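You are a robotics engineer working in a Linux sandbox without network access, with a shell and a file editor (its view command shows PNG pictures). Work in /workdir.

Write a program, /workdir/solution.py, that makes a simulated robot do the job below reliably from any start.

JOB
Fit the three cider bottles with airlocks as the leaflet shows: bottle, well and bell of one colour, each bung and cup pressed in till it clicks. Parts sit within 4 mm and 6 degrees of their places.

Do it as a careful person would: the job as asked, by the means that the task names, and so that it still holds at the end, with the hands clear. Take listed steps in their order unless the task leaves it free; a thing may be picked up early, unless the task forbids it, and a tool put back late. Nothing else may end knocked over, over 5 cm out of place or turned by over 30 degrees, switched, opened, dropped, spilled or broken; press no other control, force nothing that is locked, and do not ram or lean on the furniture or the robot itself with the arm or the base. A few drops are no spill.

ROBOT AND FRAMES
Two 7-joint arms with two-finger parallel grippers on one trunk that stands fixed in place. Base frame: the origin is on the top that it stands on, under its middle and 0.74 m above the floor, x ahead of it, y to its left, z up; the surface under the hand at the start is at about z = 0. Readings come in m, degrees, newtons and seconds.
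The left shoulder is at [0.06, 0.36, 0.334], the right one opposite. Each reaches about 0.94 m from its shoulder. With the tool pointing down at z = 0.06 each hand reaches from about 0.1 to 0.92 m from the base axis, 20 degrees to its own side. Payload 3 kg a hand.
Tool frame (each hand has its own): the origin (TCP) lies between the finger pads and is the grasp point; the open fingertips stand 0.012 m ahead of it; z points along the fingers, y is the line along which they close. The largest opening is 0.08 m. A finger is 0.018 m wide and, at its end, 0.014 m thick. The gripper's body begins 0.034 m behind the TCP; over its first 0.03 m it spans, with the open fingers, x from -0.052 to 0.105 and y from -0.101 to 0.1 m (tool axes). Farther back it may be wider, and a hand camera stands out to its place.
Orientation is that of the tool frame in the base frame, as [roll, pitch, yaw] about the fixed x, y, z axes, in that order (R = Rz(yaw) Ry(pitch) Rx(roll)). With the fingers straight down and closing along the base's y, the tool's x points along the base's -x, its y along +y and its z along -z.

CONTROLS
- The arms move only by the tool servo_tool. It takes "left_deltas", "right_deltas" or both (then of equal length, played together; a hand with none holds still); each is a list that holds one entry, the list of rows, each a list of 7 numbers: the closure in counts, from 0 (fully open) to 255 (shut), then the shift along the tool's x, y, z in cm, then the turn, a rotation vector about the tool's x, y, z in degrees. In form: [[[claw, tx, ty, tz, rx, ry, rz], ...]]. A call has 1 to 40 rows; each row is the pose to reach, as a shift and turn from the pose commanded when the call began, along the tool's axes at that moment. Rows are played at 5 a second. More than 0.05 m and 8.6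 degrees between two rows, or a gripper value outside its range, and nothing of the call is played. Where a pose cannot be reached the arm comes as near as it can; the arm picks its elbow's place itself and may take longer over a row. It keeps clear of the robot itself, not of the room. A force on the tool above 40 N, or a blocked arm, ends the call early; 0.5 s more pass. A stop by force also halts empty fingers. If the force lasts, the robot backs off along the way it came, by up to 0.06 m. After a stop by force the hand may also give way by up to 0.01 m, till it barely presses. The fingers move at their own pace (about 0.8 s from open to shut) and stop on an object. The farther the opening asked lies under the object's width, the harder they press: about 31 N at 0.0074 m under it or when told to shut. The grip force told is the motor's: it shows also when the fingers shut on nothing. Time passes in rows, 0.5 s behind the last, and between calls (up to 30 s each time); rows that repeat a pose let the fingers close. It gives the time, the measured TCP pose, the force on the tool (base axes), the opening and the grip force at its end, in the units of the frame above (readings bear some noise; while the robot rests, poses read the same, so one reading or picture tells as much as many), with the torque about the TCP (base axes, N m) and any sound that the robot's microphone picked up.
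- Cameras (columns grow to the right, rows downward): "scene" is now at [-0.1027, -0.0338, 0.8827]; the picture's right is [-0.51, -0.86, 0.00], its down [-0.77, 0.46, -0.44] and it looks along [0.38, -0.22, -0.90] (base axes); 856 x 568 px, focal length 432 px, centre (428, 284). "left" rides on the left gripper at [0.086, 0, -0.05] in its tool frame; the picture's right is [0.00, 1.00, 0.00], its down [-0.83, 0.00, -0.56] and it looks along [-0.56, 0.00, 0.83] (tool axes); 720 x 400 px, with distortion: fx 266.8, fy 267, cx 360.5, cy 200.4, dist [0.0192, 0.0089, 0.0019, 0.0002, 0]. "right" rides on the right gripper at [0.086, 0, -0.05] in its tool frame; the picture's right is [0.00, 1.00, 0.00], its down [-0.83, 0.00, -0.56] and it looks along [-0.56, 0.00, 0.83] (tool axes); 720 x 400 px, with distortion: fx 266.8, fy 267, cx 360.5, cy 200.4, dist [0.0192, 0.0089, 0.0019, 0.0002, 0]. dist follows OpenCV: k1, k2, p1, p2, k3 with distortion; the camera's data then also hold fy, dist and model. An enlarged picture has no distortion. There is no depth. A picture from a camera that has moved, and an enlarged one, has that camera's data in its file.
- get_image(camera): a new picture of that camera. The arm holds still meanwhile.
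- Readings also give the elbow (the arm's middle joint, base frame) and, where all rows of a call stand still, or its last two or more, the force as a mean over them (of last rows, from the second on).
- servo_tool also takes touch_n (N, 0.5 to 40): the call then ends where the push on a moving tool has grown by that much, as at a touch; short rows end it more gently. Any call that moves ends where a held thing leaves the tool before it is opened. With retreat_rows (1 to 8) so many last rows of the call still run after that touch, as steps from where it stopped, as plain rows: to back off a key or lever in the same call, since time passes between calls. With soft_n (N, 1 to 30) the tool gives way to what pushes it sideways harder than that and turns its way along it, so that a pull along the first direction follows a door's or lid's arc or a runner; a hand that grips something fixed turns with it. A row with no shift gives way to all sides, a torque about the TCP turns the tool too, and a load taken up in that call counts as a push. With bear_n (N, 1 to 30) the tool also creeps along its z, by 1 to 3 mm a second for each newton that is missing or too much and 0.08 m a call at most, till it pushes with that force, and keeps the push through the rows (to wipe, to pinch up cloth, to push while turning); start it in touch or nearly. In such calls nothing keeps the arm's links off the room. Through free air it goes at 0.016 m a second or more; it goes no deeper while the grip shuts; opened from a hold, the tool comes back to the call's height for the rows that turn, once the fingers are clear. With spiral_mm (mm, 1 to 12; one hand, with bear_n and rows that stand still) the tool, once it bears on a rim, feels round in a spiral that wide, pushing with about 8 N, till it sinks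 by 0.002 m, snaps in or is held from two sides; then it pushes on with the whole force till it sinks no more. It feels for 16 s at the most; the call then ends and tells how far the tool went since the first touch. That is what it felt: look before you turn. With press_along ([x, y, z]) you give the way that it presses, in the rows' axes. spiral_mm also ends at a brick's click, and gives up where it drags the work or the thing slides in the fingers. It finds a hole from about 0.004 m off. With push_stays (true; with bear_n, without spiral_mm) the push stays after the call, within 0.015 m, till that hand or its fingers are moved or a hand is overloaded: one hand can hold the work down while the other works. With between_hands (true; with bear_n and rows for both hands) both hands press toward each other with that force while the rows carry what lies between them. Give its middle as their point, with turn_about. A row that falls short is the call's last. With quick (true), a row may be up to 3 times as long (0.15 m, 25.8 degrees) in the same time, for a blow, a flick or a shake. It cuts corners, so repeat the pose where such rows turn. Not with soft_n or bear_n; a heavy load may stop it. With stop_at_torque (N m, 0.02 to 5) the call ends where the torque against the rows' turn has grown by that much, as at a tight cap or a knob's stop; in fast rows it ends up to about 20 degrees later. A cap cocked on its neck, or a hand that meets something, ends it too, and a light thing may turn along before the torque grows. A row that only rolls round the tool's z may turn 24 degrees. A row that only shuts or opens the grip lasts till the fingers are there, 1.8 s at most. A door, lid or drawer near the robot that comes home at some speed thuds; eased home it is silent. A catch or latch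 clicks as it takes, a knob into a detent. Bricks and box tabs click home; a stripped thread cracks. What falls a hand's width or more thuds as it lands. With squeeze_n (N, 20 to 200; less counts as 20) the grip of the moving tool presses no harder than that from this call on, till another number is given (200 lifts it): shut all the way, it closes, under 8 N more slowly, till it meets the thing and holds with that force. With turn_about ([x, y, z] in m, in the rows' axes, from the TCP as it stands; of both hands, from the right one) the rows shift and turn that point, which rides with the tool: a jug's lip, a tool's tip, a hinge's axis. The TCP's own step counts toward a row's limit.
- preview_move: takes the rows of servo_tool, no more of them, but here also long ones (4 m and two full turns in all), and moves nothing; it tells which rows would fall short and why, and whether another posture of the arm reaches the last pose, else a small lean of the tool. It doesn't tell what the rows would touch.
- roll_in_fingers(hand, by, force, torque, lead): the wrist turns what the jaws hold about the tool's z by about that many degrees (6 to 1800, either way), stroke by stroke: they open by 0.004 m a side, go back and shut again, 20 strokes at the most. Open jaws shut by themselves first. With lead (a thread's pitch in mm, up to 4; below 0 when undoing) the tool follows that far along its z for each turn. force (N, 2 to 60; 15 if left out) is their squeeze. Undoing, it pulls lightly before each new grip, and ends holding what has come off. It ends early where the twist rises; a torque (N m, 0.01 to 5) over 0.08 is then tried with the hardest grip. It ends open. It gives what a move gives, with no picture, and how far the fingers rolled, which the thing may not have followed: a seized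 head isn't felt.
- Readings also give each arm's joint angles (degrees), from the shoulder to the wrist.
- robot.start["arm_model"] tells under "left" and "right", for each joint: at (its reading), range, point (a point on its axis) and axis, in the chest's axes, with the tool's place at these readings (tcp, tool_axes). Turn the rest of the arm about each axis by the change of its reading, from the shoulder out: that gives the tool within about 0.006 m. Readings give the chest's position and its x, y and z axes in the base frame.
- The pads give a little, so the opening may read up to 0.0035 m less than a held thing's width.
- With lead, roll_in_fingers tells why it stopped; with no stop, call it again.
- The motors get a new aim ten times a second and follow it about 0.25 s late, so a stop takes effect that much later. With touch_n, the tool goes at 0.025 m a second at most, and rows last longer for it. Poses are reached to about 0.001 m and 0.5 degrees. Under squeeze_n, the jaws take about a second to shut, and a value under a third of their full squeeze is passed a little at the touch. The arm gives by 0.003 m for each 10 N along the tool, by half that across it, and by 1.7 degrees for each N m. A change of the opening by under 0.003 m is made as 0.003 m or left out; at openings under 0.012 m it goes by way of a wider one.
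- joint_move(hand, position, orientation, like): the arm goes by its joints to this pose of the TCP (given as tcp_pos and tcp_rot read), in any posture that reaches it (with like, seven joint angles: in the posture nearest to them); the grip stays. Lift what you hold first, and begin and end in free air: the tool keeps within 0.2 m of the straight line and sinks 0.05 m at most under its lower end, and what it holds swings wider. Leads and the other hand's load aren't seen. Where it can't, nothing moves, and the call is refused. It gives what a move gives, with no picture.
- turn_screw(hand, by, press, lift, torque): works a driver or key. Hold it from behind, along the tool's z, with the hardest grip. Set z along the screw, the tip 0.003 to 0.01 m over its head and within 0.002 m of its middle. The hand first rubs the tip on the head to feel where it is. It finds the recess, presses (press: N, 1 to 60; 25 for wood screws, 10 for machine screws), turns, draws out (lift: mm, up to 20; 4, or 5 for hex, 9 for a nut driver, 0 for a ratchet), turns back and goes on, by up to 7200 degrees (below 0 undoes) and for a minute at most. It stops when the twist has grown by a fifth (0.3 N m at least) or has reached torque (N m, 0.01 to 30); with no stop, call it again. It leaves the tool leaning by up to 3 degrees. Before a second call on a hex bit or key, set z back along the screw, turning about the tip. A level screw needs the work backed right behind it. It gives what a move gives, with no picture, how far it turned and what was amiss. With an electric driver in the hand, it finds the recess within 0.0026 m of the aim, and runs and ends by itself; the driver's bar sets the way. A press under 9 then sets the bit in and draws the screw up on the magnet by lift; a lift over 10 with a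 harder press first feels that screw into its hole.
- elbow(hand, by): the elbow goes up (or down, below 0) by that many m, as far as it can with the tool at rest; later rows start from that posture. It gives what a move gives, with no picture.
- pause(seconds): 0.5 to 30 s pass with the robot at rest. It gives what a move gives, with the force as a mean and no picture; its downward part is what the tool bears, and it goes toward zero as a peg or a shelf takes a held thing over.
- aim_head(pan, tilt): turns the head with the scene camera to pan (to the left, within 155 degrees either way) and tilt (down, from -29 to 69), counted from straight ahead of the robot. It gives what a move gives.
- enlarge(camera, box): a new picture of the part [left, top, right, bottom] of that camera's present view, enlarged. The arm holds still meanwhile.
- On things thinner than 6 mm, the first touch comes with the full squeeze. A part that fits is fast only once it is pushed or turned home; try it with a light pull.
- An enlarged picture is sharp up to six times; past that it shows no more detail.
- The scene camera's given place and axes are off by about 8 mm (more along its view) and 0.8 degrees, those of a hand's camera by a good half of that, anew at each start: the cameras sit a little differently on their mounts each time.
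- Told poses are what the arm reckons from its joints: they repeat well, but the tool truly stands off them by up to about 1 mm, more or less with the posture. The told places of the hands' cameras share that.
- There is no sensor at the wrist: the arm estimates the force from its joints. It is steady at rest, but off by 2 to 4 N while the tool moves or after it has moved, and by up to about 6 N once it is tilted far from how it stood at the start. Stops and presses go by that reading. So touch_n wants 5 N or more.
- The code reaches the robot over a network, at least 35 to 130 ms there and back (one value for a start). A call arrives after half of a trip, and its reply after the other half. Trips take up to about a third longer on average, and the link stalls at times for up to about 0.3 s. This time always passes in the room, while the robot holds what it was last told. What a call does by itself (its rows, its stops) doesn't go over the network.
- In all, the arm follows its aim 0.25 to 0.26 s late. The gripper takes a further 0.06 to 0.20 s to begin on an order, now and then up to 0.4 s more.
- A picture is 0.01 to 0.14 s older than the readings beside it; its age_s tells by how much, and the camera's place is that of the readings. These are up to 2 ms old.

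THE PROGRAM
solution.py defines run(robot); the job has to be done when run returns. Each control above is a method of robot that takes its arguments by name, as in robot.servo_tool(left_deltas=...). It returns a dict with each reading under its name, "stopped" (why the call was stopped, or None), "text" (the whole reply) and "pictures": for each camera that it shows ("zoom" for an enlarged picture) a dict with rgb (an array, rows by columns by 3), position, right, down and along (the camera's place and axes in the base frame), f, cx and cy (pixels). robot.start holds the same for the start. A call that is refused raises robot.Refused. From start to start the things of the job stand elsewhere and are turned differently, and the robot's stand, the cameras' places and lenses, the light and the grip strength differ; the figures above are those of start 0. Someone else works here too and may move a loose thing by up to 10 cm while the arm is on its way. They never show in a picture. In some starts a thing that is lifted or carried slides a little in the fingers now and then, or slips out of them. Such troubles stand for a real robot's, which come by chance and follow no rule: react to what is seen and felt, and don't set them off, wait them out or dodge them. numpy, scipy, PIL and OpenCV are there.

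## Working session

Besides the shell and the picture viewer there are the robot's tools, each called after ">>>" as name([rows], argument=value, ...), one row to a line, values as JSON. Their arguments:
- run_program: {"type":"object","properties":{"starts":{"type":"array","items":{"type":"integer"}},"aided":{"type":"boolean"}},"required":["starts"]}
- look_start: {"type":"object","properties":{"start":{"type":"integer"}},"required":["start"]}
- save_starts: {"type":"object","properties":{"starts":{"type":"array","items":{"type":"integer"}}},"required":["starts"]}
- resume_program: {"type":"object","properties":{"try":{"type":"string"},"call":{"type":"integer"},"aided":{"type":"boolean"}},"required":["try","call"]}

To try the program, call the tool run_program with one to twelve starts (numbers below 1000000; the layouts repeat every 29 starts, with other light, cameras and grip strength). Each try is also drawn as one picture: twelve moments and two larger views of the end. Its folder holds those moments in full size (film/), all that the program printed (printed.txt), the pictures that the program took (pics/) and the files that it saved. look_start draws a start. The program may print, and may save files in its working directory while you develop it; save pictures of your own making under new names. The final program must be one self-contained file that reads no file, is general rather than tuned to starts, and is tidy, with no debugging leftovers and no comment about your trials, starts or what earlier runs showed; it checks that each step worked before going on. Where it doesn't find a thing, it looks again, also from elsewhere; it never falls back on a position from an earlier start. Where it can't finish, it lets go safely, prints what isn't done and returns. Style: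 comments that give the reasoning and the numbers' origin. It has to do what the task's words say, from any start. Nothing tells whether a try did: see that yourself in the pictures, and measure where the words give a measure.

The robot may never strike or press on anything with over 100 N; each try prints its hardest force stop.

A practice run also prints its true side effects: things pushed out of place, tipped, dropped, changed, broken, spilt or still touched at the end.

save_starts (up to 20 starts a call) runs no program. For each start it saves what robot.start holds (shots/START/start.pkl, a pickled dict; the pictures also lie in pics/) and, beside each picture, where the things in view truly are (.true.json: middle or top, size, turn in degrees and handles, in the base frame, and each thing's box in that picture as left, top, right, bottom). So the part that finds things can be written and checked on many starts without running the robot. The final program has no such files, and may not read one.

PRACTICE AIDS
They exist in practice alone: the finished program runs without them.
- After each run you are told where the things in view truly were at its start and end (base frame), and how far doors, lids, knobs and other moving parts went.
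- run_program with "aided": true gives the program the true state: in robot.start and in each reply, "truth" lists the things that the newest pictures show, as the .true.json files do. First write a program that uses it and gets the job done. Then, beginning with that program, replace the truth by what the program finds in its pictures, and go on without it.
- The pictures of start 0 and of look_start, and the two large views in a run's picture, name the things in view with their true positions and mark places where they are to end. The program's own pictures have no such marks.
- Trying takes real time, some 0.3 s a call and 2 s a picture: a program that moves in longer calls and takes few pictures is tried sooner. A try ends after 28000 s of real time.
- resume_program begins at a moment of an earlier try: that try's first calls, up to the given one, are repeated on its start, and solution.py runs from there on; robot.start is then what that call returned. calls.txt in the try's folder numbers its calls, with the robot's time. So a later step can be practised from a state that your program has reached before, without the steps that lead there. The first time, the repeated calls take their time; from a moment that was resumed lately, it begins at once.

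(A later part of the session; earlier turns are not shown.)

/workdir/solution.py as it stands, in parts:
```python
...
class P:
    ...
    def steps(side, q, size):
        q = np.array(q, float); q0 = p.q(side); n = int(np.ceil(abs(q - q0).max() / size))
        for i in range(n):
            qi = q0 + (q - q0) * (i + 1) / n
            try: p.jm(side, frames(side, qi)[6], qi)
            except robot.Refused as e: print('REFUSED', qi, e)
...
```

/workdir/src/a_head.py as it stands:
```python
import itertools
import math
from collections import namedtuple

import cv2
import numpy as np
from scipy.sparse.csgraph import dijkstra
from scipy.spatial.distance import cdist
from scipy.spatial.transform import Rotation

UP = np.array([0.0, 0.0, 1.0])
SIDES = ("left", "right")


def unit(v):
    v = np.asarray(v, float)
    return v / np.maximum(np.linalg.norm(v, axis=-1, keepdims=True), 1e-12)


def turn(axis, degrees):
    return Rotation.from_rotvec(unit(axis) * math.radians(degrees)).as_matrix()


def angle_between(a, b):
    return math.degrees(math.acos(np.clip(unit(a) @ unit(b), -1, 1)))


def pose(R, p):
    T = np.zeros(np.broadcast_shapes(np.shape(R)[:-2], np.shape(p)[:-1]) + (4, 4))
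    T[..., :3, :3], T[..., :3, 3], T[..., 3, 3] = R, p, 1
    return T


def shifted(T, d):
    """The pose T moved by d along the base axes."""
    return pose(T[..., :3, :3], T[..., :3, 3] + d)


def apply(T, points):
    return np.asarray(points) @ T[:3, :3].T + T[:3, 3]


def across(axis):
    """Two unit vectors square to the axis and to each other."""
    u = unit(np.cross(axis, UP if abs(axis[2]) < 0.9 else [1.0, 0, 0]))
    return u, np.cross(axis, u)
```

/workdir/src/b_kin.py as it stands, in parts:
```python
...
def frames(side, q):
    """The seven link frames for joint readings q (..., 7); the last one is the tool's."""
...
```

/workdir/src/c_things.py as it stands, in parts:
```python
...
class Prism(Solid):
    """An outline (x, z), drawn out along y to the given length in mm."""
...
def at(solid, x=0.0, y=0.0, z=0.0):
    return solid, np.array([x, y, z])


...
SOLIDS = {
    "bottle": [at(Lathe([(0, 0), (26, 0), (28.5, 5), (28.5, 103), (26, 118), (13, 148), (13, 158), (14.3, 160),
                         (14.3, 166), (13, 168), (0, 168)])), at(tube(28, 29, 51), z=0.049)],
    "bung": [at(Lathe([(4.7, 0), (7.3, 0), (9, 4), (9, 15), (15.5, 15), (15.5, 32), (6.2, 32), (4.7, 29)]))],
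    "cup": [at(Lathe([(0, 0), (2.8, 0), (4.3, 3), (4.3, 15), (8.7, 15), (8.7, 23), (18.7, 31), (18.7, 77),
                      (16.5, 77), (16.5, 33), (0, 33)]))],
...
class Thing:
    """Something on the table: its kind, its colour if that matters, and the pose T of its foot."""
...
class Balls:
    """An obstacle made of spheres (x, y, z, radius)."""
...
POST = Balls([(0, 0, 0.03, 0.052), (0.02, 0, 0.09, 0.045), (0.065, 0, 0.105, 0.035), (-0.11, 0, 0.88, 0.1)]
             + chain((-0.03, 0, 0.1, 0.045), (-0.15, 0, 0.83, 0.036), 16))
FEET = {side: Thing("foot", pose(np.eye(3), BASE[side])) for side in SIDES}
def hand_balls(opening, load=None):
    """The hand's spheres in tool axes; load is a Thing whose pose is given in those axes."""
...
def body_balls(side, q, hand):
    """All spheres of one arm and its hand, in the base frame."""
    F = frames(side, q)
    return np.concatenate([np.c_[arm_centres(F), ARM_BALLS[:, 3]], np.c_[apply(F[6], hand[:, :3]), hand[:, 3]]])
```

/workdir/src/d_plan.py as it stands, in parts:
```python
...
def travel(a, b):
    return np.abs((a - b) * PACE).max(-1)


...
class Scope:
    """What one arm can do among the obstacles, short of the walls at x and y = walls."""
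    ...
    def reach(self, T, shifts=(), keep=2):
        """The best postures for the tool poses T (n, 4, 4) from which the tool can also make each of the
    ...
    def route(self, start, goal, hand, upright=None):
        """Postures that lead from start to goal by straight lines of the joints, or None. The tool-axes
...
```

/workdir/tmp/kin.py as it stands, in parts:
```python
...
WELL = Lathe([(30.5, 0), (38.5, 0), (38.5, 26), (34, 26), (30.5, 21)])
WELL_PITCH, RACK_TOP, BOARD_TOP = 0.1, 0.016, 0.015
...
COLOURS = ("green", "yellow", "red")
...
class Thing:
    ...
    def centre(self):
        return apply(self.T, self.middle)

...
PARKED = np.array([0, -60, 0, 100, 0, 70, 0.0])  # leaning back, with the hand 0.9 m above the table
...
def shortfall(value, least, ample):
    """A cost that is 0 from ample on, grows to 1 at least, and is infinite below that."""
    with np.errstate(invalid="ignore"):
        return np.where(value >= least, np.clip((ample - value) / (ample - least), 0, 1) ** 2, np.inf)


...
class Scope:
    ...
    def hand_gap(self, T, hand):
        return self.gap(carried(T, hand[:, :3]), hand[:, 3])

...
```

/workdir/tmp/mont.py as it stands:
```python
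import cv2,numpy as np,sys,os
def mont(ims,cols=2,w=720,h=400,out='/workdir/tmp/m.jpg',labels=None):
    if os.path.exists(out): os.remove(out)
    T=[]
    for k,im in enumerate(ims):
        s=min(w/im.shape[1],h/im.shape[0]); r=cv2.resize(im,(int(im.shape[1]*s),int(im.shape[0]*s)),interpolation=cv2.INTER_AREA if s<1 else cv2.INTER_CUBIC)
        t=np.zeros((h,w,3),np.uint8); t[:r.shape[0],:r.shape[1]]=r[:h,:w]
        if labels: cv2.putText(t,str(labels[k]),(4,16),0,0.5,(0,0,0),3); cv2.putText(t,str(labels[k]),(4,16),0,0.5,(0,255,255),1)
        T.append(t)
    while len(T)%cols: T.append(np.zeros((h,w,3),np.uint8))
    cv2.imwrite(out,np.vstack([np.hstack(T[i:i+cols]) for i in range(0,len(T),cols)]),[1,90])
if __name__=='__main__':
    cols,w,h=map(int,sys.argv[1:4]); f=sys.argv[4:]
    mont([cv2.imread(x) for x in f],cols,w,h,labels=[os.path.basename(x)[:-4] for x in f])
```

```bash
cd /workdir; cat > src/f_robot.py <<'E'
# ---------------------------------------------------------------- one arm
class Trouble(Exception):
    """A step did not go as planned."""


# The hand camera in tool axes (right, down, along; place), its picture's size and focal length.
CAMERA = pose(np.array([[0, 1, 0], unit([-0.83, 0, -0.56]), unit([-0.56, 0, 0.83])]).T, [0.086, 0, -0.05])
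WIDTH, HEIGHT, FOCAL = 720, 400, 267
FULL_OPEN = 0.08


def euler(R):
    """Roll, pitch and yaw in degrees, in a form that holds with the pitch at 90 degrees too."""
    yaw = math.atan2(R[1, 0], R[0, 0])
    R = turn(UP, -math.degrees(yaw)) @ R
    return [math.degrees(a) for a in (math.atan2(-R[1, 2], R[1, 1]), math.atan2(-R[2, 0], R[0, 0]), yaw)]


class Arm:
    def __init__(self, robot, side, readings):
        self.robot, self.side, self.readings = robot, side, readings
        self.claw = 0
        self.load = None  # the part in the fingers, with its pose in tool axes
        self.mount = np.eye(4)  # how the camera truly stands off its told pose

    def read(self, name):
        return np.array(self.readings[f"{self.side}_{name}"], float)

    @property
    def T(self):
        return pose(Rotation.from_euler("xyz", self.read("tcp_rot"), degrees=True).as_matrix(), self.read("tcp_pos"))

    @property
    def q(self):
        return self.read("joint angles")

    @property
    def opening(self):
        return float(self.read("gripper_width"))

    @property
    def hand(self):
        return hand_balls(self.opening, self.load)

    def call(self, control, **arguments):
        reply = getattr(self.robot, control)(**arguments)
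        self.readings.update(reply)
        return reply

    def rows(self, T, step):
        """servo_tool's rows for a straight line to the pose T; 7 degrees a row is within its limit."""
        D = np.linalg.inv(self.T) @ T
        shift, twist = D[:3, 3], Rotation.from_matrix(D[:3, :3]).as_rotvec(degrees=True)
        count = min(40, 1 + int(max(np.linalg.norm(shift) / step, np.linalg.norm(twist) / 7)))
        rows = [[self.claw] + (np.r_[shift * 100, twist] * (i + 1) / count).tolist() for i in range(count)]
        return {f"{self.side}_deltas": [rows]}

    def glide(self, T, step=0.025, **options):
        return self.call("servo_tool", **self.rows(T, step), **options)

    def grip(self, opening):
        self.claw = int(round(255 * (1 - min(opening, FULL_OPEN) / FULL_OPEN)))
        return self.call("servo_tool", **{f"{self.side}_deltas": [[[self.claw] + [0] * 6]]})

    def swing(self, goal):
        """Moves the joints in a straight line to the goal. joint_move keeps to the posture asked only
        over short ways, hence the steps."""
        start, done, stride = self.q, 0.0, 24.0
        while done < 1:
            length = max(travel(start, goal), 1.0)
            ahead = done + (1 - done) / math.ceil((1 - done) * length / stride)
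            q = start + ahead * (goal - start)
            T = frames(self.side, q)[6]
            try:
                reply = self.call("joint_move", hand=self.side, position=T[:3, 3].tolist(),
                                  orientation=euler(T[:3, :3]), like=q.tolist())
            except self.robot.Refused as refusal:
                stride /= 2
                if stride < 4:
                    raise Trouble(f"the {self.side} arm refuses a move: {refusal}")
                continue
            elbows = frames(self.side, [q, self.q])[:, 3, :3, 3]
            if reply["stopped"] or np.linalg.norm(elbows[0] - elbows[1]) > 0.08:
                raise Trouble(f"the {self.side} arm did not arrive as planned")
            done = ahead + 1e-9

    def picture(self, box):
        """The part of the hand camera's view in the box; enlarged pictures are free of distortion."""
        reply = self.robot.enlarge(camera=self.side, box=[float(v) for v in box])
        return reply["pictures"]["zoom"]

    def box_round(self, point, radius):
        """The box, of the picture's own shape, that holds a sphere."""
        x, y, z = apply(np.linalg.inv(self.T @ CAMERA), point)
        z = max(z, 0.03)
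        half = np.clip(FOCAL * radius * math.hypot(y, z) / z ** 2, HEIGHT / 12, HEIGHT / 2)
        half = np.array([half * WIDTH / HEIGHT, half])
        middle = np.clip([WIDTH / 2 + FOCAL * x / z, HEIGHT / 2 + FOCAL * y / z], half, [WIDTH, HEIGHT] - half)
        return np.r_[middle - half, middle + half]


def looking(eye, target, rolls):
    """Tool poses that show the target from the eye, in the middle of the part of the picture that the
    fingers leave free (10 degrees above its centre). At roll 0 the picture's down is away from the robot."""
    along = unit(np.subtract(target, eye))
    right = unit(np.cross([1.0, 0, 0], along))
    R = np.stack([right, np.cross(along, right), along], 1)
    return np.array([pose(R @ turn(UP, roll) @ turn([1, 0, 0], -10), eye) for roll in rolls]) @ np.linalg.inv(CAMERA)


E
cat > src/dev_rec.py <<'E'
import pickle, time
np.set_printoptions(precision=4, suppress=True, linewidth=170)
class Recorder:
    def __init__(s, robot):
        s.r = robot; s.Refused = robot.Refused; s.start = robot.start; s.f = open('log.pkl', 'wb'); s.n = 0
        s.dump(('start', {}, robot.start))
    def dump(s, e):
        name, k, r = e
        if isinstance(r, dict):
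            r = dict(r); r['pictures'] = {c: {a: b for a, b in p.items() if a != 'rgb'} for c, p in r.get('pictures', {}).items()}
        pickle.dump((name, k, r), s.f); s.f.flush()
    def __getattr__(s, name):
        def f(**k):
            s.n += 1
            try: r = getattr(s.r, name)(**k)
            except s.Refused as e:
                s.dump((name, k, str(e))); print(f'[{s.n}] REFUSED', name, e); raise
            s.dump((name, k, r)); s.last = r
            ex = [l for l in r['text'].split('\n') if l and not l.startswith(('left_', 'right_', 'chest', 'head', 't:', 'left joints', 'right joints'))]
            if ex and name not in ('enlarge', 'get_image'): print(f'[{s.n}]', name, ex)
            return r
        return f
E
cat > src/p8.py <<'E'
def run(robot):
    robot = Recorder(robot); R = dict(robot.start); arms = {s: Arm(robot, s, R) for s in SIDES}
    SOLIDS['unknown'] = [at(Prism([(420, 0), (800, 0), (800, 270), (420, 270)], 2400)), at(Prism([(0, 0), (420, 0), (420, 170), (0, 170)], 2400))]
    unknown = Thing('unknown', np.eye(4))
    def scope(side):
        o = arms['left' if side == 'right' else 'right']
        return Scope(side, [POST, *FEET.values(), unknown, Balls(body_balls(o.side, o.q, o.hand))], np.array([0.76, 0.8]))
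    def view(side, eye, target):
        a = arms[side]; sc = scope(side); rolls = np.arange(-30, 31, 15)
        T = looking(eye, target, rolls); i, c, q = sc.reach(T)
        k = np.argmin(c + abs(rolls[i]) / 30 + travel(q[0], a.q) / 150)
        t = time.time(); route = sc.route(a.q, q[0, k], a.hand); print(side, q[0, k], len(route), time.time() - t)
        for g in route: a.swing(g)
        for box in ([0, 0, 720, 400], [180, 0, 540, 200], [180, 100, 540, 300]): a.picture(box)
    order = sorted(SIDES, key=lambda s: abs(arms[s].T[1, 3]))
    for side in order:
        k = 1 if side == 'left' else -1
        view(side, [0.36, 0.5 * k, 0.58], [0.31, 0.48 * k, 0])
    for side in SIDES:
        k = 1 if side == 'left' else -1
        view(side, [0.26, 0.17 * k, 0.58], [0.31, 0.17 * k, 0])
    robot.get_image(camera='scene')
E
cat src/a_head.py src/b_kin.py src/c_things.py src/d_plan.py src/f_robot.py src/dev_rec.py src/p8.py > solution.py
```

```text
(no output)
```

>>> run_program(starts=[0,2], aided=true)

```text
start 0: the program ran to its end; ended at 15 s after 23 calls; force stops 0; side effects: none; picture: runs/015_start0/film.png
truly, at the start (base frame, m): green cider bottle middle [0.29, -0.042, 0.084], turned -158.0 degrees; green airlock bell middle [0.275, -0.404, 0.044], turned 117.0 degrees; yellow cider bottle middle [0.063, -0.18, 0.084], turned 156.0 degrees; red cider bottle middle [0.094, -0.081, 0.084], turned -149.0 degrees; red airlock bell middle [0.203, -0.292, 0.028], turned 54.0 degrees; airlock cup middle [0.468, -0.294, 0.019], turned -16.0 degrees; rubber bung middle [0.305, -0.586, 0.031], turned 18.0 degrees; airlock cup middle [0.53, -0.773, 0.019], turned 153.0 degrees; rubber bung middle [0.304, -0.679, 0.031],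 turned -117.0 degrees; airlock cup middle [0.378, -0.509, 0.034], turned 73.0 degrees; leaflet middle [0.58, -0.378, 0.133], turned -90.0 degrees; airlock board middle [0.344, -0.587, 0.016], turned -90.0 degrees
truly, at the end (base frame, m): green cider bottle middle [0.29, -0.042, 0.084], turned -158.0 degrees; green airlock bell middle [0.275, -0.404, 0.044], turned 117.0 degrees; yellow cider bottle middle [0.063, -0.18, 0.084], turned 156.0 degrees; yellow airlock bell middle [0.157, -0.62, 0.028], turned 70.0 degrees; red cider bottle middle [0.094, -0.081, 0.084], turned -149.0 degrees; red airlock bell middle [0.203, -0.292, 0.028], turned 54.0 degrees; rubber bung middle [0.184, -0.713, 0.016], turned 76.0 degrees; airlock cup middle [0.468, -0.294, 0.019], turned -16.0 degrees; rubber bung middle [0.305, -0.586, 0.031], turned 18.0 degrees; airlock cup middle [0.53, -0.773, 0.019], turned 153.0 degrees; rubber bung middle [0.304, -0.679, 0.031], turned -117.0 degrees; airlock cup middle [0.378, -0.509, 0.034], turned 73.0 degrees
left [-23.1499 -13.4564   5.2772 107.2804  -6.43   114.1399 -20.    ] 1 0.002910614013671875
right [-23.1499 -13.4564   5.2772 107.2804  -6.43   114.1399 -20.    ] 1 0.0027213096618652344
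left [ -6.5147 -34.1636  25.0672 119.9864  18.9405 109.947   16.    ] 1 0.0021190643310546875
right [ -6.5147 -34.1636  25.0672 119.9864  18.9405 109.947   16.    ] 1 0.002713918685913086

start 2: the program ran to its end; ended at 15 s after 24 calls; force stops 0; side effects: none; picture: runs/015_start2/film.png
truly, at the start (base frame, m): green cider bottle middle [0.296, 0.676, 0.084], turned 22.0 degrees; green airlock bell middle [0.13, 0.129, 0.023], turned -177.0 degrees; yellow airlock bell middle [0.532, -0.032, 0.028], turned 87.0 degrees; red cider bottle middle [0.376, 0.486, 0.084], turned -172.0 degrees; red airlock bell middle [0.444, 0.098, 0.028], turned -59.0 degrees; rubber bung middle [0.17, -0.191, 0.016], turned -46.0 degrees; airlock cup middle [0.52, 0.035, 0.019], turned 65.0 degrees; rubber bung middle [0.156, 0.177, 0.016], turned 72.0 degrees; airlock cup middle [0.345, 0.156, 0.019], turned 93.0 degrees; rubber bung middle [0.515, -0.114, 0.016], turned -70.0 degrees; airlock cup middle [0.239, -0.1, 0.019], turned 95.0 degrees; leaflet middle [0.611, 0.287, 0.133], turned -86.0 degrees; airlock board middle [0.374, -0.045, 0.016], turned -86.0 degrees
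truly, at the end (base frame, m): green cider bottle middle [0.296, 0.676, 0.084], turned 22.0 degrees; green airlock bell middle [0.13, 0.129, 0.023], turned -177.0 degrees; yellow cider bottle middle [0.16, 0.5, 0.084], turned 167.0 degrees; yellow airlock bell middle [0.532, -0.032, 0.028], turned 87.0 degrees; red cider bottle middle [0.376, 0.486, 0.084], turned -172.0 degrees; red airlock bell middle [0.444, 0.098, 0.028], turned -59.0 degrees; rubber bung middle [0.17, -0.191, 0.016], turned -46.0 degrees; airlock cup middle [0.52, 0.035, 0.019], turned 65.0 degrees; rubber bung middle [0.156, 0.177, 0.016], turned 72.0 degrees; airlock cup middle [0.345, 0.156, 0.019], turned 93.0 degrees; rubber bung middle [0.515, -0.114, 0.016], turned -70.0 degrees; airlock cup middle [0.239, -0.1, 0.019], turned 95.0 degrees
right [ 21.3822 -16.3073 -32.7098 106.868  -12.0934 115.8071 -11.    ] 1 0.0030126571655273438
left [-23.1499 -13.4564   5.2772 107.2804  -6.43   114.1399 -20.    ] 2 0.021358251571655273
left [ -6.5147 -34.1636  25.0672 119.9864  18.9405 109.947   16.    ] 1 0.006917715072631836
right [ 15.077  -30.5894  10.2114 120.6651  13.1173 106.9282  25.    ] 1 0.0029468536376953125
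```

```bash
cd /workdir; cat > tmp/rec.py <<'E'
import pickle,glob,cv2,numpy as np
def load(run,rgb=True):
    L=[]; f=open(run+'/log.pkl','rb')
    while True:
        try: L.append(pickle.load(f))
        except Exception: break
    if rgb:
        for n,(name,k,r) in enumerate(L):
            if isinstance(r,dict):
                for c,p in r['pictures'].items():
                    im=cv2.imread(f'{run}/pics/{n:03d}_{c}.png')
                    p['rgb']=None if im is None else np.ascontiguousarray(im[:,:,::-1])
    return L
E
ls runs/015_start0/pics | grep png | tr '\n' ' '; python3 tmp/mont.py 3 640 356 runs/015_start0/pics/*zoom.png
```

```text
000_left.png 000_right.png 000_scene.png 005_zoom.png 006_zoom.png 007_zoom.png 011_zoom.png 012_zoom.png 013_zoom.png 017_zoom.png 018_zoom.png 019_zoom.png 022_zoom.png 023_zoom.png 024_zoom.png 025_scene.png 
```

View /workdir/tmp/m.jpg

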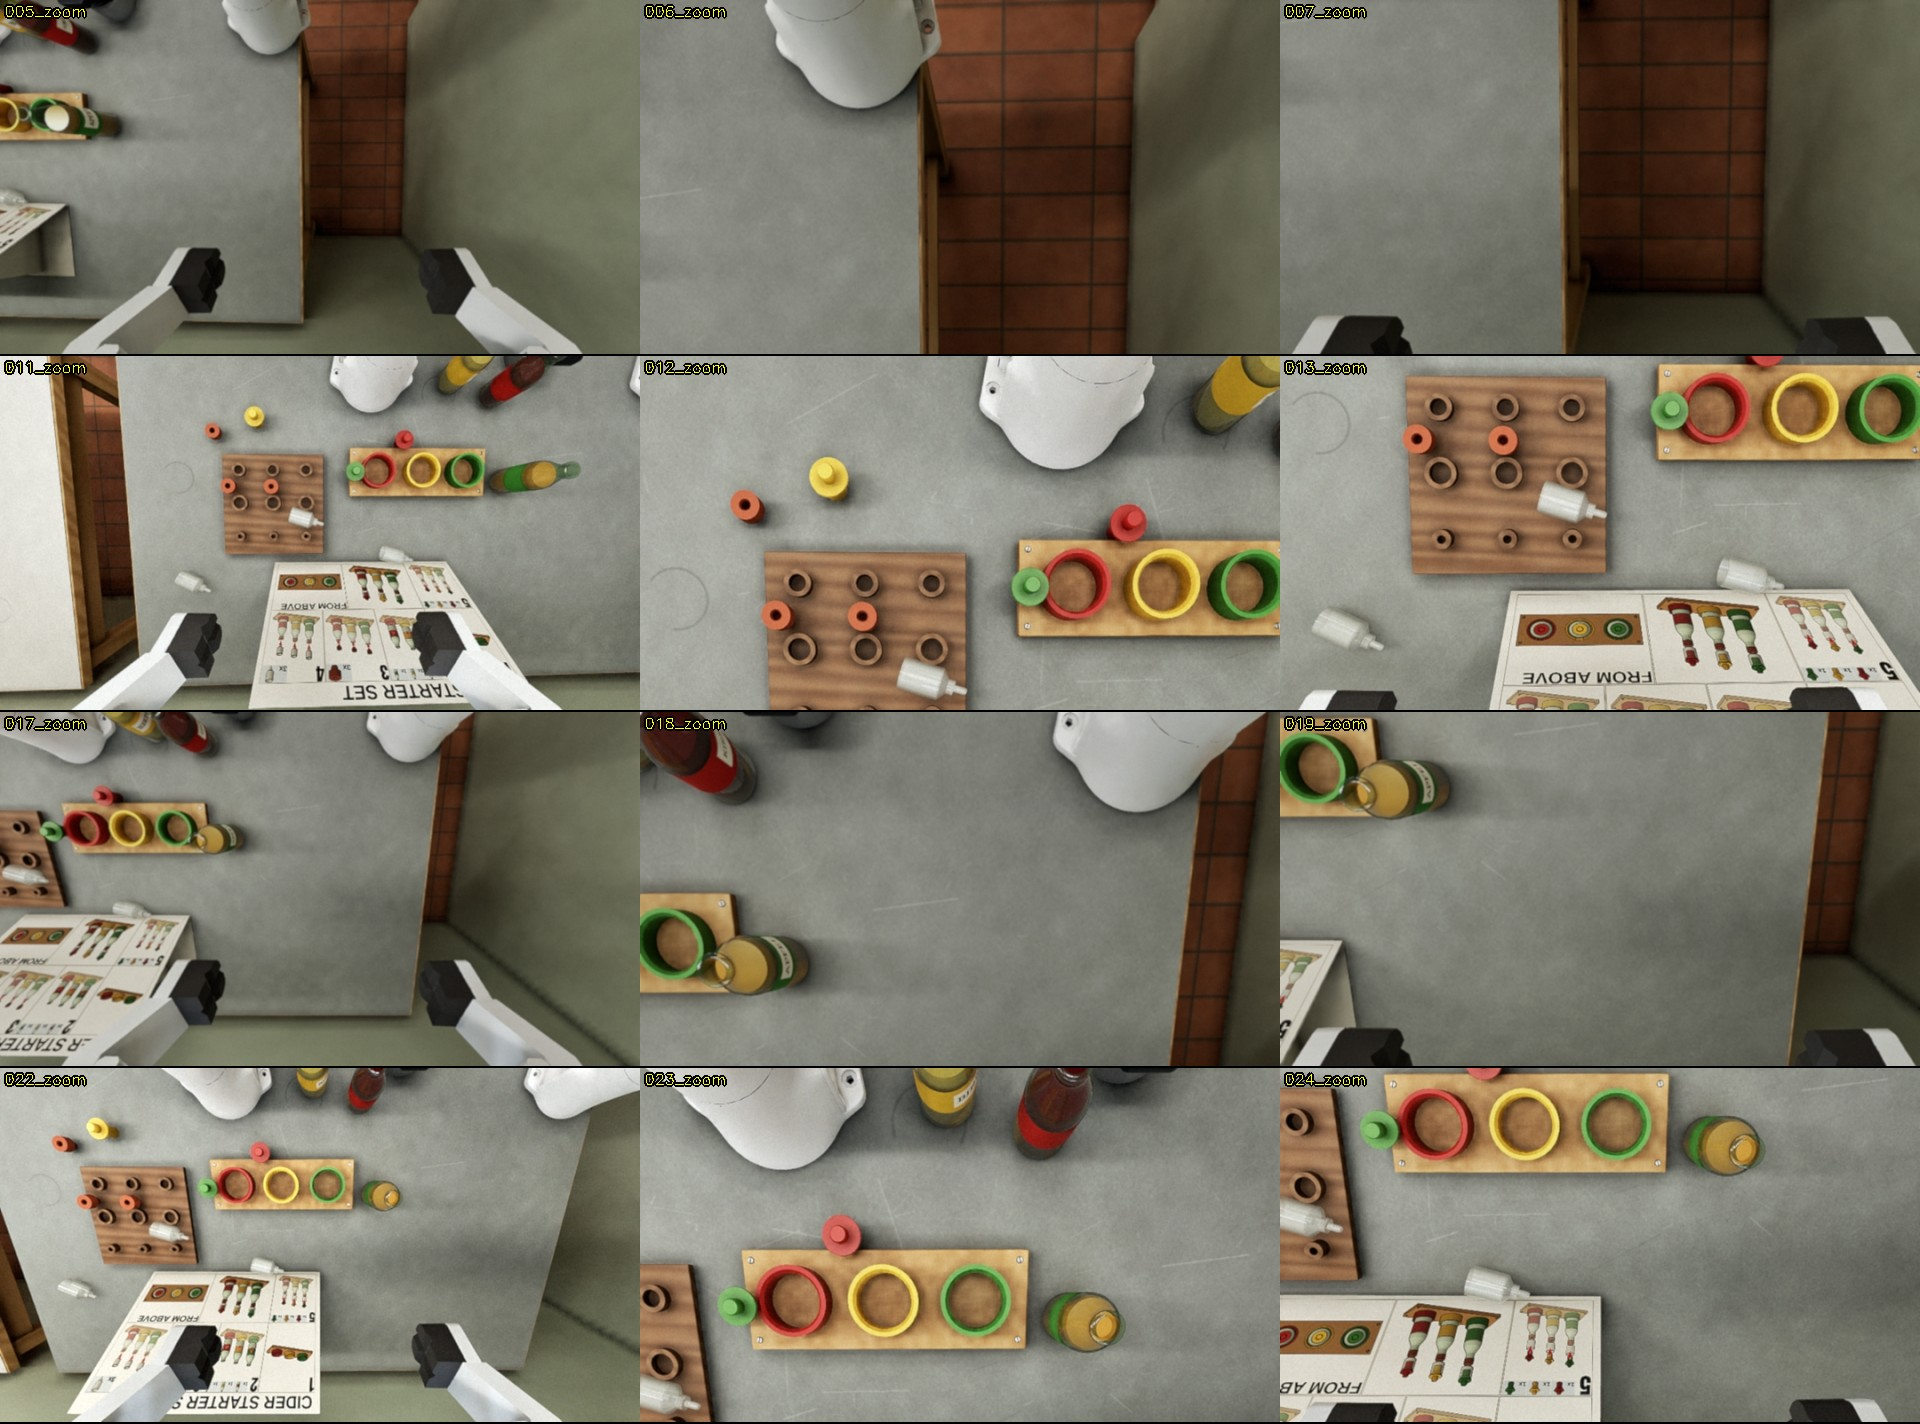

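```bash
cd /workdir; cat > src/e_vision.py <<'E'
# ---------------------------------------------------------------- pictures
# Hue and its tolerance in degrees, once the grey table is made neutral. The woods lie between bung and yellow.
HUES = {"green": (112, 28), "yellow": (49, 9), "red": (358, 10), "bung": (10, 9), "board": (23, 9)}


def ramp(value, low, high):
    return np.clip((value - low) / (high - low), 0, 1)


def sample(image, uv):
    """The image at the places uv (rows, columns, 2); NaN outside it."""
    uv = np.clip(uv, -1e4, 1e4).astype(np.float32)
    return cv2.remap(image, uv, None, cv2.INTER_LINEAR, borderMode=cv2.BORDER_CONSTANT, borderValue=[np.nan] * 4)


class View:
    """A hand camera's picture, with the robot's own body (spheres) blanked out."""

    def __init__(self, picture, arm, body):
        self.arm, self.f = arm, picture["f"]
        self.middle = np.array([picture["cx"], picture["cy"]]) - 0.5
        self.told = pose(np.stack([picture[k] for k in ("right", "down", "along")], 1), picture["position"])
        self.rgb = cv2.GaussianBlur(picture["rgb"].astype(np.float32) / 255, (0, 0), 0.7)
        self.blank = np.zeros(self.rgb.shape[:2], np.float32)
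        angles = np.linspace(0, 2 * np.pi, 16, endpoint=False)[:, None]
        for *centre, radius in body:
            if apply(np.linalg.inv(self.T), centre)[2] > radius + 0.01:
                u, v = across(unit(centre - self.eye))
                rim = self.project(centre + (radius + 0.0015) * (u * np.cos(angles) + v * np.sin(angles)))
                cv2.fillConvexPoly(self.blank, np.rint(np.clip(rim, -2e4, 2e4)).astype(np.int32), math.nan)

    @property
    def T(self):
        return self.told @ self.arm.mount

    @property
    def eye(self):
        return self.T[:3, 3]

    def project(self, points, T=None):
        p = apply(np.linalg.inv(self.T if T is None else T), points)
        return self.middle + self.f * p[..., :2] / np.maximum(p[..., 2:], 1e-4)

    def pixel(self, point):
        """The size of a pixel at that point, in m."""
        return max(apply(np.linalg.inv(self.T), point)[2], 0.01) / self.f

    def shows(self, points):
        return np.isfinite(sample(self.blank, self.project(np.reshape(points, (1, -1, 3)))))[0]

    def tones(self):
        """Brightness and two opposed colours, as logarithms: an edge then is as strong in shade as in sun."""
        r, g, b = np.moveaxis(np.log(self.rgb + 0.08), -1, 0)
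        return np.stack([(r + g + b) / 3, r - g, (r + g) / 2 - b], -1) + self.blank[..., None]

    def likeness(self, name, points):
        """How much the picture has the named colour at the points (rows, columns, 3); NaN where unseen."""
        uv = self.project(points)
        rgb = sample(self.rgb, uv) / self.arm.grey + sample(self.blank, uv)[..., None]
        if name == "white":
            return np.log(rgb.min(-1) + 0.08)
        hue, saturation, value = np.moveaxis(cv2.cvtColor(np.nan_to_num(rgb), cv2.COLOR_RGB2HSV), -1, 0)
        off = np.abs((hue - HUES[name][0] + 180) % 360 - 180) / HUES[name][1]
        return ramp(off, 1.5, 0.5) * ramp(saturation * value / (value + 0.03), 0.18, 0.36) + 0 * rgb[..., 0]


def grid(centre, half, cell):
    """A level grid of points (rows along y, columns along x) about the centre."""
    x, y = (np.arange(-round(h / cell), round(h / cell) + 1) * cell for h in np.broadcast_to(half, 2))
    return centre + np.stack([*np.meshgrid(x, y), np.zeros((len(y), len(x)))], -1)


def mean_seen(values):
    """The mean along the first axis of what is not NaN, else 0."""
    seen = np.isfinite(values)
    return np.where(seen, values, 0).sum(0) / np.maximum(seen.sum(0), 1)


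def peaks(score, apart, count, least):
    """Indices of the highest places of a map that lie that many cells apart."""
    score, found = score.copy(), []
    while len(found) < count and score.max() > least:
        row, column = np.unravel_index(score.argmax(), score.shape)
        found.append((row, column))
        cv2.circle(score, (int(column), int(row)), int(apart), -9.0, -1)
    return found


def grey_of(view):
    """The camera's colour cast: the median tint of the picture's dull half, which is mostly the table."""
    rgb = sample(view.rgb + view.blank[..., None], view.project(grid([0.3, view.eye[1], 0], (0.25, 0.4), 0.01)))
    rgb = rgb[np.isfinite(rgb).all(-1)]
    saturation = 1 - rgb.min(1) / (rgb.max(1) + 0.01)
    tint = np.median((rgb / (rgb.mean(1, keepdims=True) + 1e-3))[saturation <= np.median(saturation)], 0)
    return tint.astype(np.float32)


def find_wells(view, centre, half):
    """The rack, from three coloured rings in a row, and the colours of its wells along its y; or None."""
    cell = 0.002
    points = grid([*centre[:2], RACK_TOP + WELL.box[1, 2]], half, cell)
    radius = np.linalg.norm(grid(np.zeros(3), 0.056, cell), axis=-1)
    ring, outside, inside = abs(radius - 0.035) < 0.004, abs(radius - 0.05) < 0.005, radius < 0.024
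    kernel = ring / ring.sum() - 0.5 * outside / outside.sum() - 0.5 * inside / inside.sum()
    rings = []
    for colour in COLOURS:
        score = cv2.filter2D(np.nan_to_num(view.likeness(colour, points)), -1, kernel.astype(np.float32))
        rings.append([(score[at], points[at], colour) for at in peaks(score, 0.03 / cell, 5, 0.15)])
    best = None
    for three in itertools.product(*rings):
        for a, b, c in itertools.permutations(three):
            way = unit(c[1] - a[1])
            middle = (a[1] + b[1] + c[1]) / 3
            error = max(np.linalg.norm(middle + k * WELL_PITCH * way - r[1]) for k, r in zip((-1, 0, 1), (a, b, c)))
            score = a[0] + b[0] + c[0] - error / 0.02
            if error < 0.012 and way[1] >= 0 and (best is None or score > best[0]):
                T = pose(np.stack([np.cross(way, UP), way, UP], 1), middle * [1, 1, 0])
                best = score, Thing("rack", T), (a[2], b[2], c[2])
    return best and best[1:]


E
python3 - <<'E'
s=open('/workdir/src/f_robot.py').read()
s=s.replace("""stands off its told pose
""","""stands off its told pose
        self.grey = np.ones(3, np.float32)  # the tint that grey has in its pictures
""")
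open('/workdir/src/f_robot.py','w').write(s)
E
cat > src/p9.py <<'E'
def run(robot):
    robot = Recorder(robot); R = dict(robot.start); arms = {s: Arm(robot, s, R) for s in SIDES}
    SOLIDS['unknown'] = [at(Prism([(420, 0), (800, 0), (800, 270), (500, 270), (420, 170)], 2400)), at(Prism([(0, 0), (420, 0), (420, 170), (0, 170)], 2400))]
    unknown = Thing('unknown', np.eye(4))
    def scope(side):
        o = arms['left' if side == 'right' else 'right']
        return Scope(side, [POST, *FEET.values(), unknown, Balls(body_balls(o.side, o.q, o.hand))], np.array([0.76, 0.8]))
    def go(side, q):
        a = arms[side]
        for g in scope(side).route(a.q, q, a.hand): a.swing(g)
    def view(side, eye, target, roll=0, spread=30):
        a = arms[side]; sc = scope(side); rolls = roll + np.arange(-spread, spread + 1, 15)
        T = looking(eye, target, rolls); i, c, q = sc.reach(T)
        c = c + abs(rolls[i] - roll) / 30 + travel(q[0], a.q) / 150 + shortfall(sc.hand_gap(T, a.hand)[i], 0.015, 0.03)
        if not np.isfinite(c).any(): print('NO VIEW', side, eye, roll); return False
        k = np.argmin(c)
        go(side, q[0, k]); return True
    def shot(a, box): return View(a.picture(box), a, np.concatenate([body_balls(b.side, b.q, b.hand) for b in arms.values()]))
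    L, Rt = arms['left'], arms['right']
    go('right', PARKED)
    view('left', [0.3, 0.05, 0.58], [0.28, 0.05, 0]); v = shot(L, [0, 0, 720, 400]); L.grey = grey_of(v)
    rack, colours = find_wells(v, [0.3, 0], (0.25, 0.6)); c = rack.centre; print(c, colours)
    for a, k in ((L, 1), (Rt, -1)):
        if a is Rt: go('left', PARKED)
        for dy, x in ((0.38, 0.24), (0.13, 0.36)):
            if view(a.side, [x, c[1] + dy * k, 0.58], [0.28, c[1] + dy * k, 0]):
                for box in ([0, 0, 720, 400], [180, 0, 540, 200], [180, 100, 540, 300]): a.picture(box)
        for roll in (-75, 75):
            off = np.array([0.06, 0, 0]) @ turn(UP, roll)
            if view(a.side, c + [0.0, 0, 0.34] + off, c, roll): a.picture(a.box_round(c, 0.17))
    go('right', PARKED)
    robot.get_image(camera='scene')
E
cat src/a_head.py src/b_kin.py src/c_things.py src/d_plan.py src/e_vision.py src/f_robot.py src/dev_rec.py src/p9.py > solution.py
cat src/a_head.py src/b_kin.py src/c_things.py src/d_plan.py src/e_vision.py src/f_robot.py > tmp/kin.py
cat >> tmp/rec.py <<'E'
def views_of(L,K):
    R=dict(L[0][2]); arms={s:K.Arm(None,s,R) for s in K.SIDES}; V=[]
    for n,(name,k,r) in enumerate(L):
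        if not isinstance(r,dict): continue
        if name=='enlarge':
            a=arms[k['camera']]
            v=K.View(r['pictures']['zoom'],a,np.concatenate([K.body_balls(b.side,b.q,b.hand) for b in arms.values()])); v.n=n; v.truth=r.get('truth'); v.box=k['box']; v.tool=a.T; V.append(v)
        elif name!='get_image': R.update(r)
    return arms,V
E
python3 - <<'E'
import sys; sys.path.insert(0,'/workdir/tmp')
import kin as K, rec, numpy as np,time
np.set_printoptions(precision=4,suppress=True)
for run in ('runs/015_start0','runs/015_start2'):
    arms,V=rec.views_of(rec.load(run),K)
    for v in V[::3]:
        v.arm.grey=K.grey_of(v); t=time.time(); r=K.find_wells(v,[0.3,0],(0.25,0.6)); print(v.arm.side,v.arm.grey,r and (r[0].centre,r[1]),time.time()-t)
E
```

```text
[ WARN:0@0.907] global loadsave.cpp:275 findDecoder imread_('runs/015_start0/pics/004_zoom.png'): can't open/read file: check file path/integrity
[ WARN:0@0.938] global loadsave.cpp:275 findDecoder imread_('runs/015_start0/pics/010_zoom.png'): can't open/read file: check file path/integrity
[ WARN:0@0.966] global loadsave.cpp:275 findDecoder imread_('runs/015_start0/pics/015_zoom.png'): can't open/read file: check file path/integrity
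[ WARN:0@0.966] global loadsave.cpp:275 findDecoder imread_('runs/015_start0/pics/016_zoom.png'): can't open/read file: check file path/integrity
[ WARN:0@0.978] global loadsave.cpp:275 findDecoder imread_('runs/015_start0/pics/020_zoom.png'): can't open/read file: check file path/integrity
[ WARN:0@0.978] global loadsave.cpp:275 findDecoder imread_('runs/015_start0/pics/021_zoom.png'): can't open/read file: check file path/integrity
[ WARN:0@0.997] global loadsave.cpp:275 findDecoder imread_('runs/015_start0/pics/023_scene.png'): can't open/read file: check file path/integrity
Traceback (most recent call last):
  File "<stdin>", line 5, in <module>
  File "/workdir/tmp/rec.py", line 20, in views_of
    v=K.View(r['pictures']['zoom'],a,np.concatenate([K.body_balls(b.side,b.q,b.hand) for b in arms.values()])); v.n=n; v.truth=r.get('truth'); v.box=k['box']; v.tool=a.T; V.append(v)
  File "/workdir/tmp/kin.py", line 527, in __init__
    self.rgb = cv2.GaussianBlur(picture["rgb"].astype(np.float32) / 255, (0, 0), 0.7)
                                ^^^^^^^^^^^^^^^^^^^^^
AttributeError: 'NoneType' object has no attribute 'astype'
```

```bash
cd /workdir; python3 - <<'E'
s=open('tmp/rec.py').read()
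s=s.replace("""        for n,(name,k,r) in enumerate(L):
            if isinstance(r,dict):
                for c,p in r['pictures'].items():
                    im=cv2.imread(f'{run}/pics/{n:03d}_{c}.png')
""","""        import os
        files=sorted(glob.glob(run+'/pics/*.png'),key=lambda f:int(os.path.basename(f).split('_')[0]))[3:]
        for n,(name,k,r) in enumerate(L):
            if isinstance(r,dict):
                for c,p in r['pictures'].items():
                    fn=f'{run}/pics/000_{c}.png' if n==0 else files.pop(0) if files else ''
                    p['file']=fn; im=cv2.imread(fn) if fn else None
""")
open('tmp/rec.py','w').write(s)
E
python3 - <<'E'
import sys; sys.path.insert(0,'/workdir/tmp')
import kin as K, rec, numpy as np,time
np.set_printoptions(precision=4,suppress=True)
for run in ('runs/015_start0','runs/015_start2'):
    arms,V=rec.views_of(rec.load(run),K)
    for v in V[::3]:
        v.arm.grey=K.grey_of(v); t=time.time(); r=K.find_wells(v,[0.3,0],(0.25,0.6)); print(v.arm.side,v.arm.grey,r and (r[0].centre,r[1]),time.time()-t)
E
```

```text
left [1.0159 1.0265 0.9524] None 0.06706857681274414
right [1.0095 1.0212 0.9643] (array([ 0.268, -0.254,  0.021]), ('red', 'yellow', 'green')) 0.06249356269836426
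left [1.0147 1.0257 0.9538] (array([ 0.266 , -0.2433,  0.021 ]), ('red', 'yellow', 'green')) 0.05622267723083496
right [1.0115 1.0237 0.9592] (array([ 0.2693, -0.2533,  0.021 ]), ('red', 'yellow', 'green')) 0.05590462684631348
right [1.0185 1.0098 0.9681] None 0.051073312759399414
left [1.011  1.0158 0.9657] (array([0.2693, 0.2553, 0.021 ]), ('red', 'yellow', 'green')) 0.054068565368652344
left [1.0081 1.0146 0.9711] (array([0.27  , 0.2513, 0.021 ]), ('red', 'yellow', 'green')) 0.05330252647399902
right [0.9989 1.0246 0.9711] (array([0.2807, 0.2493, 0.021 ]), ('red', 'yellow', 'green')) 0.05354666709899902
```

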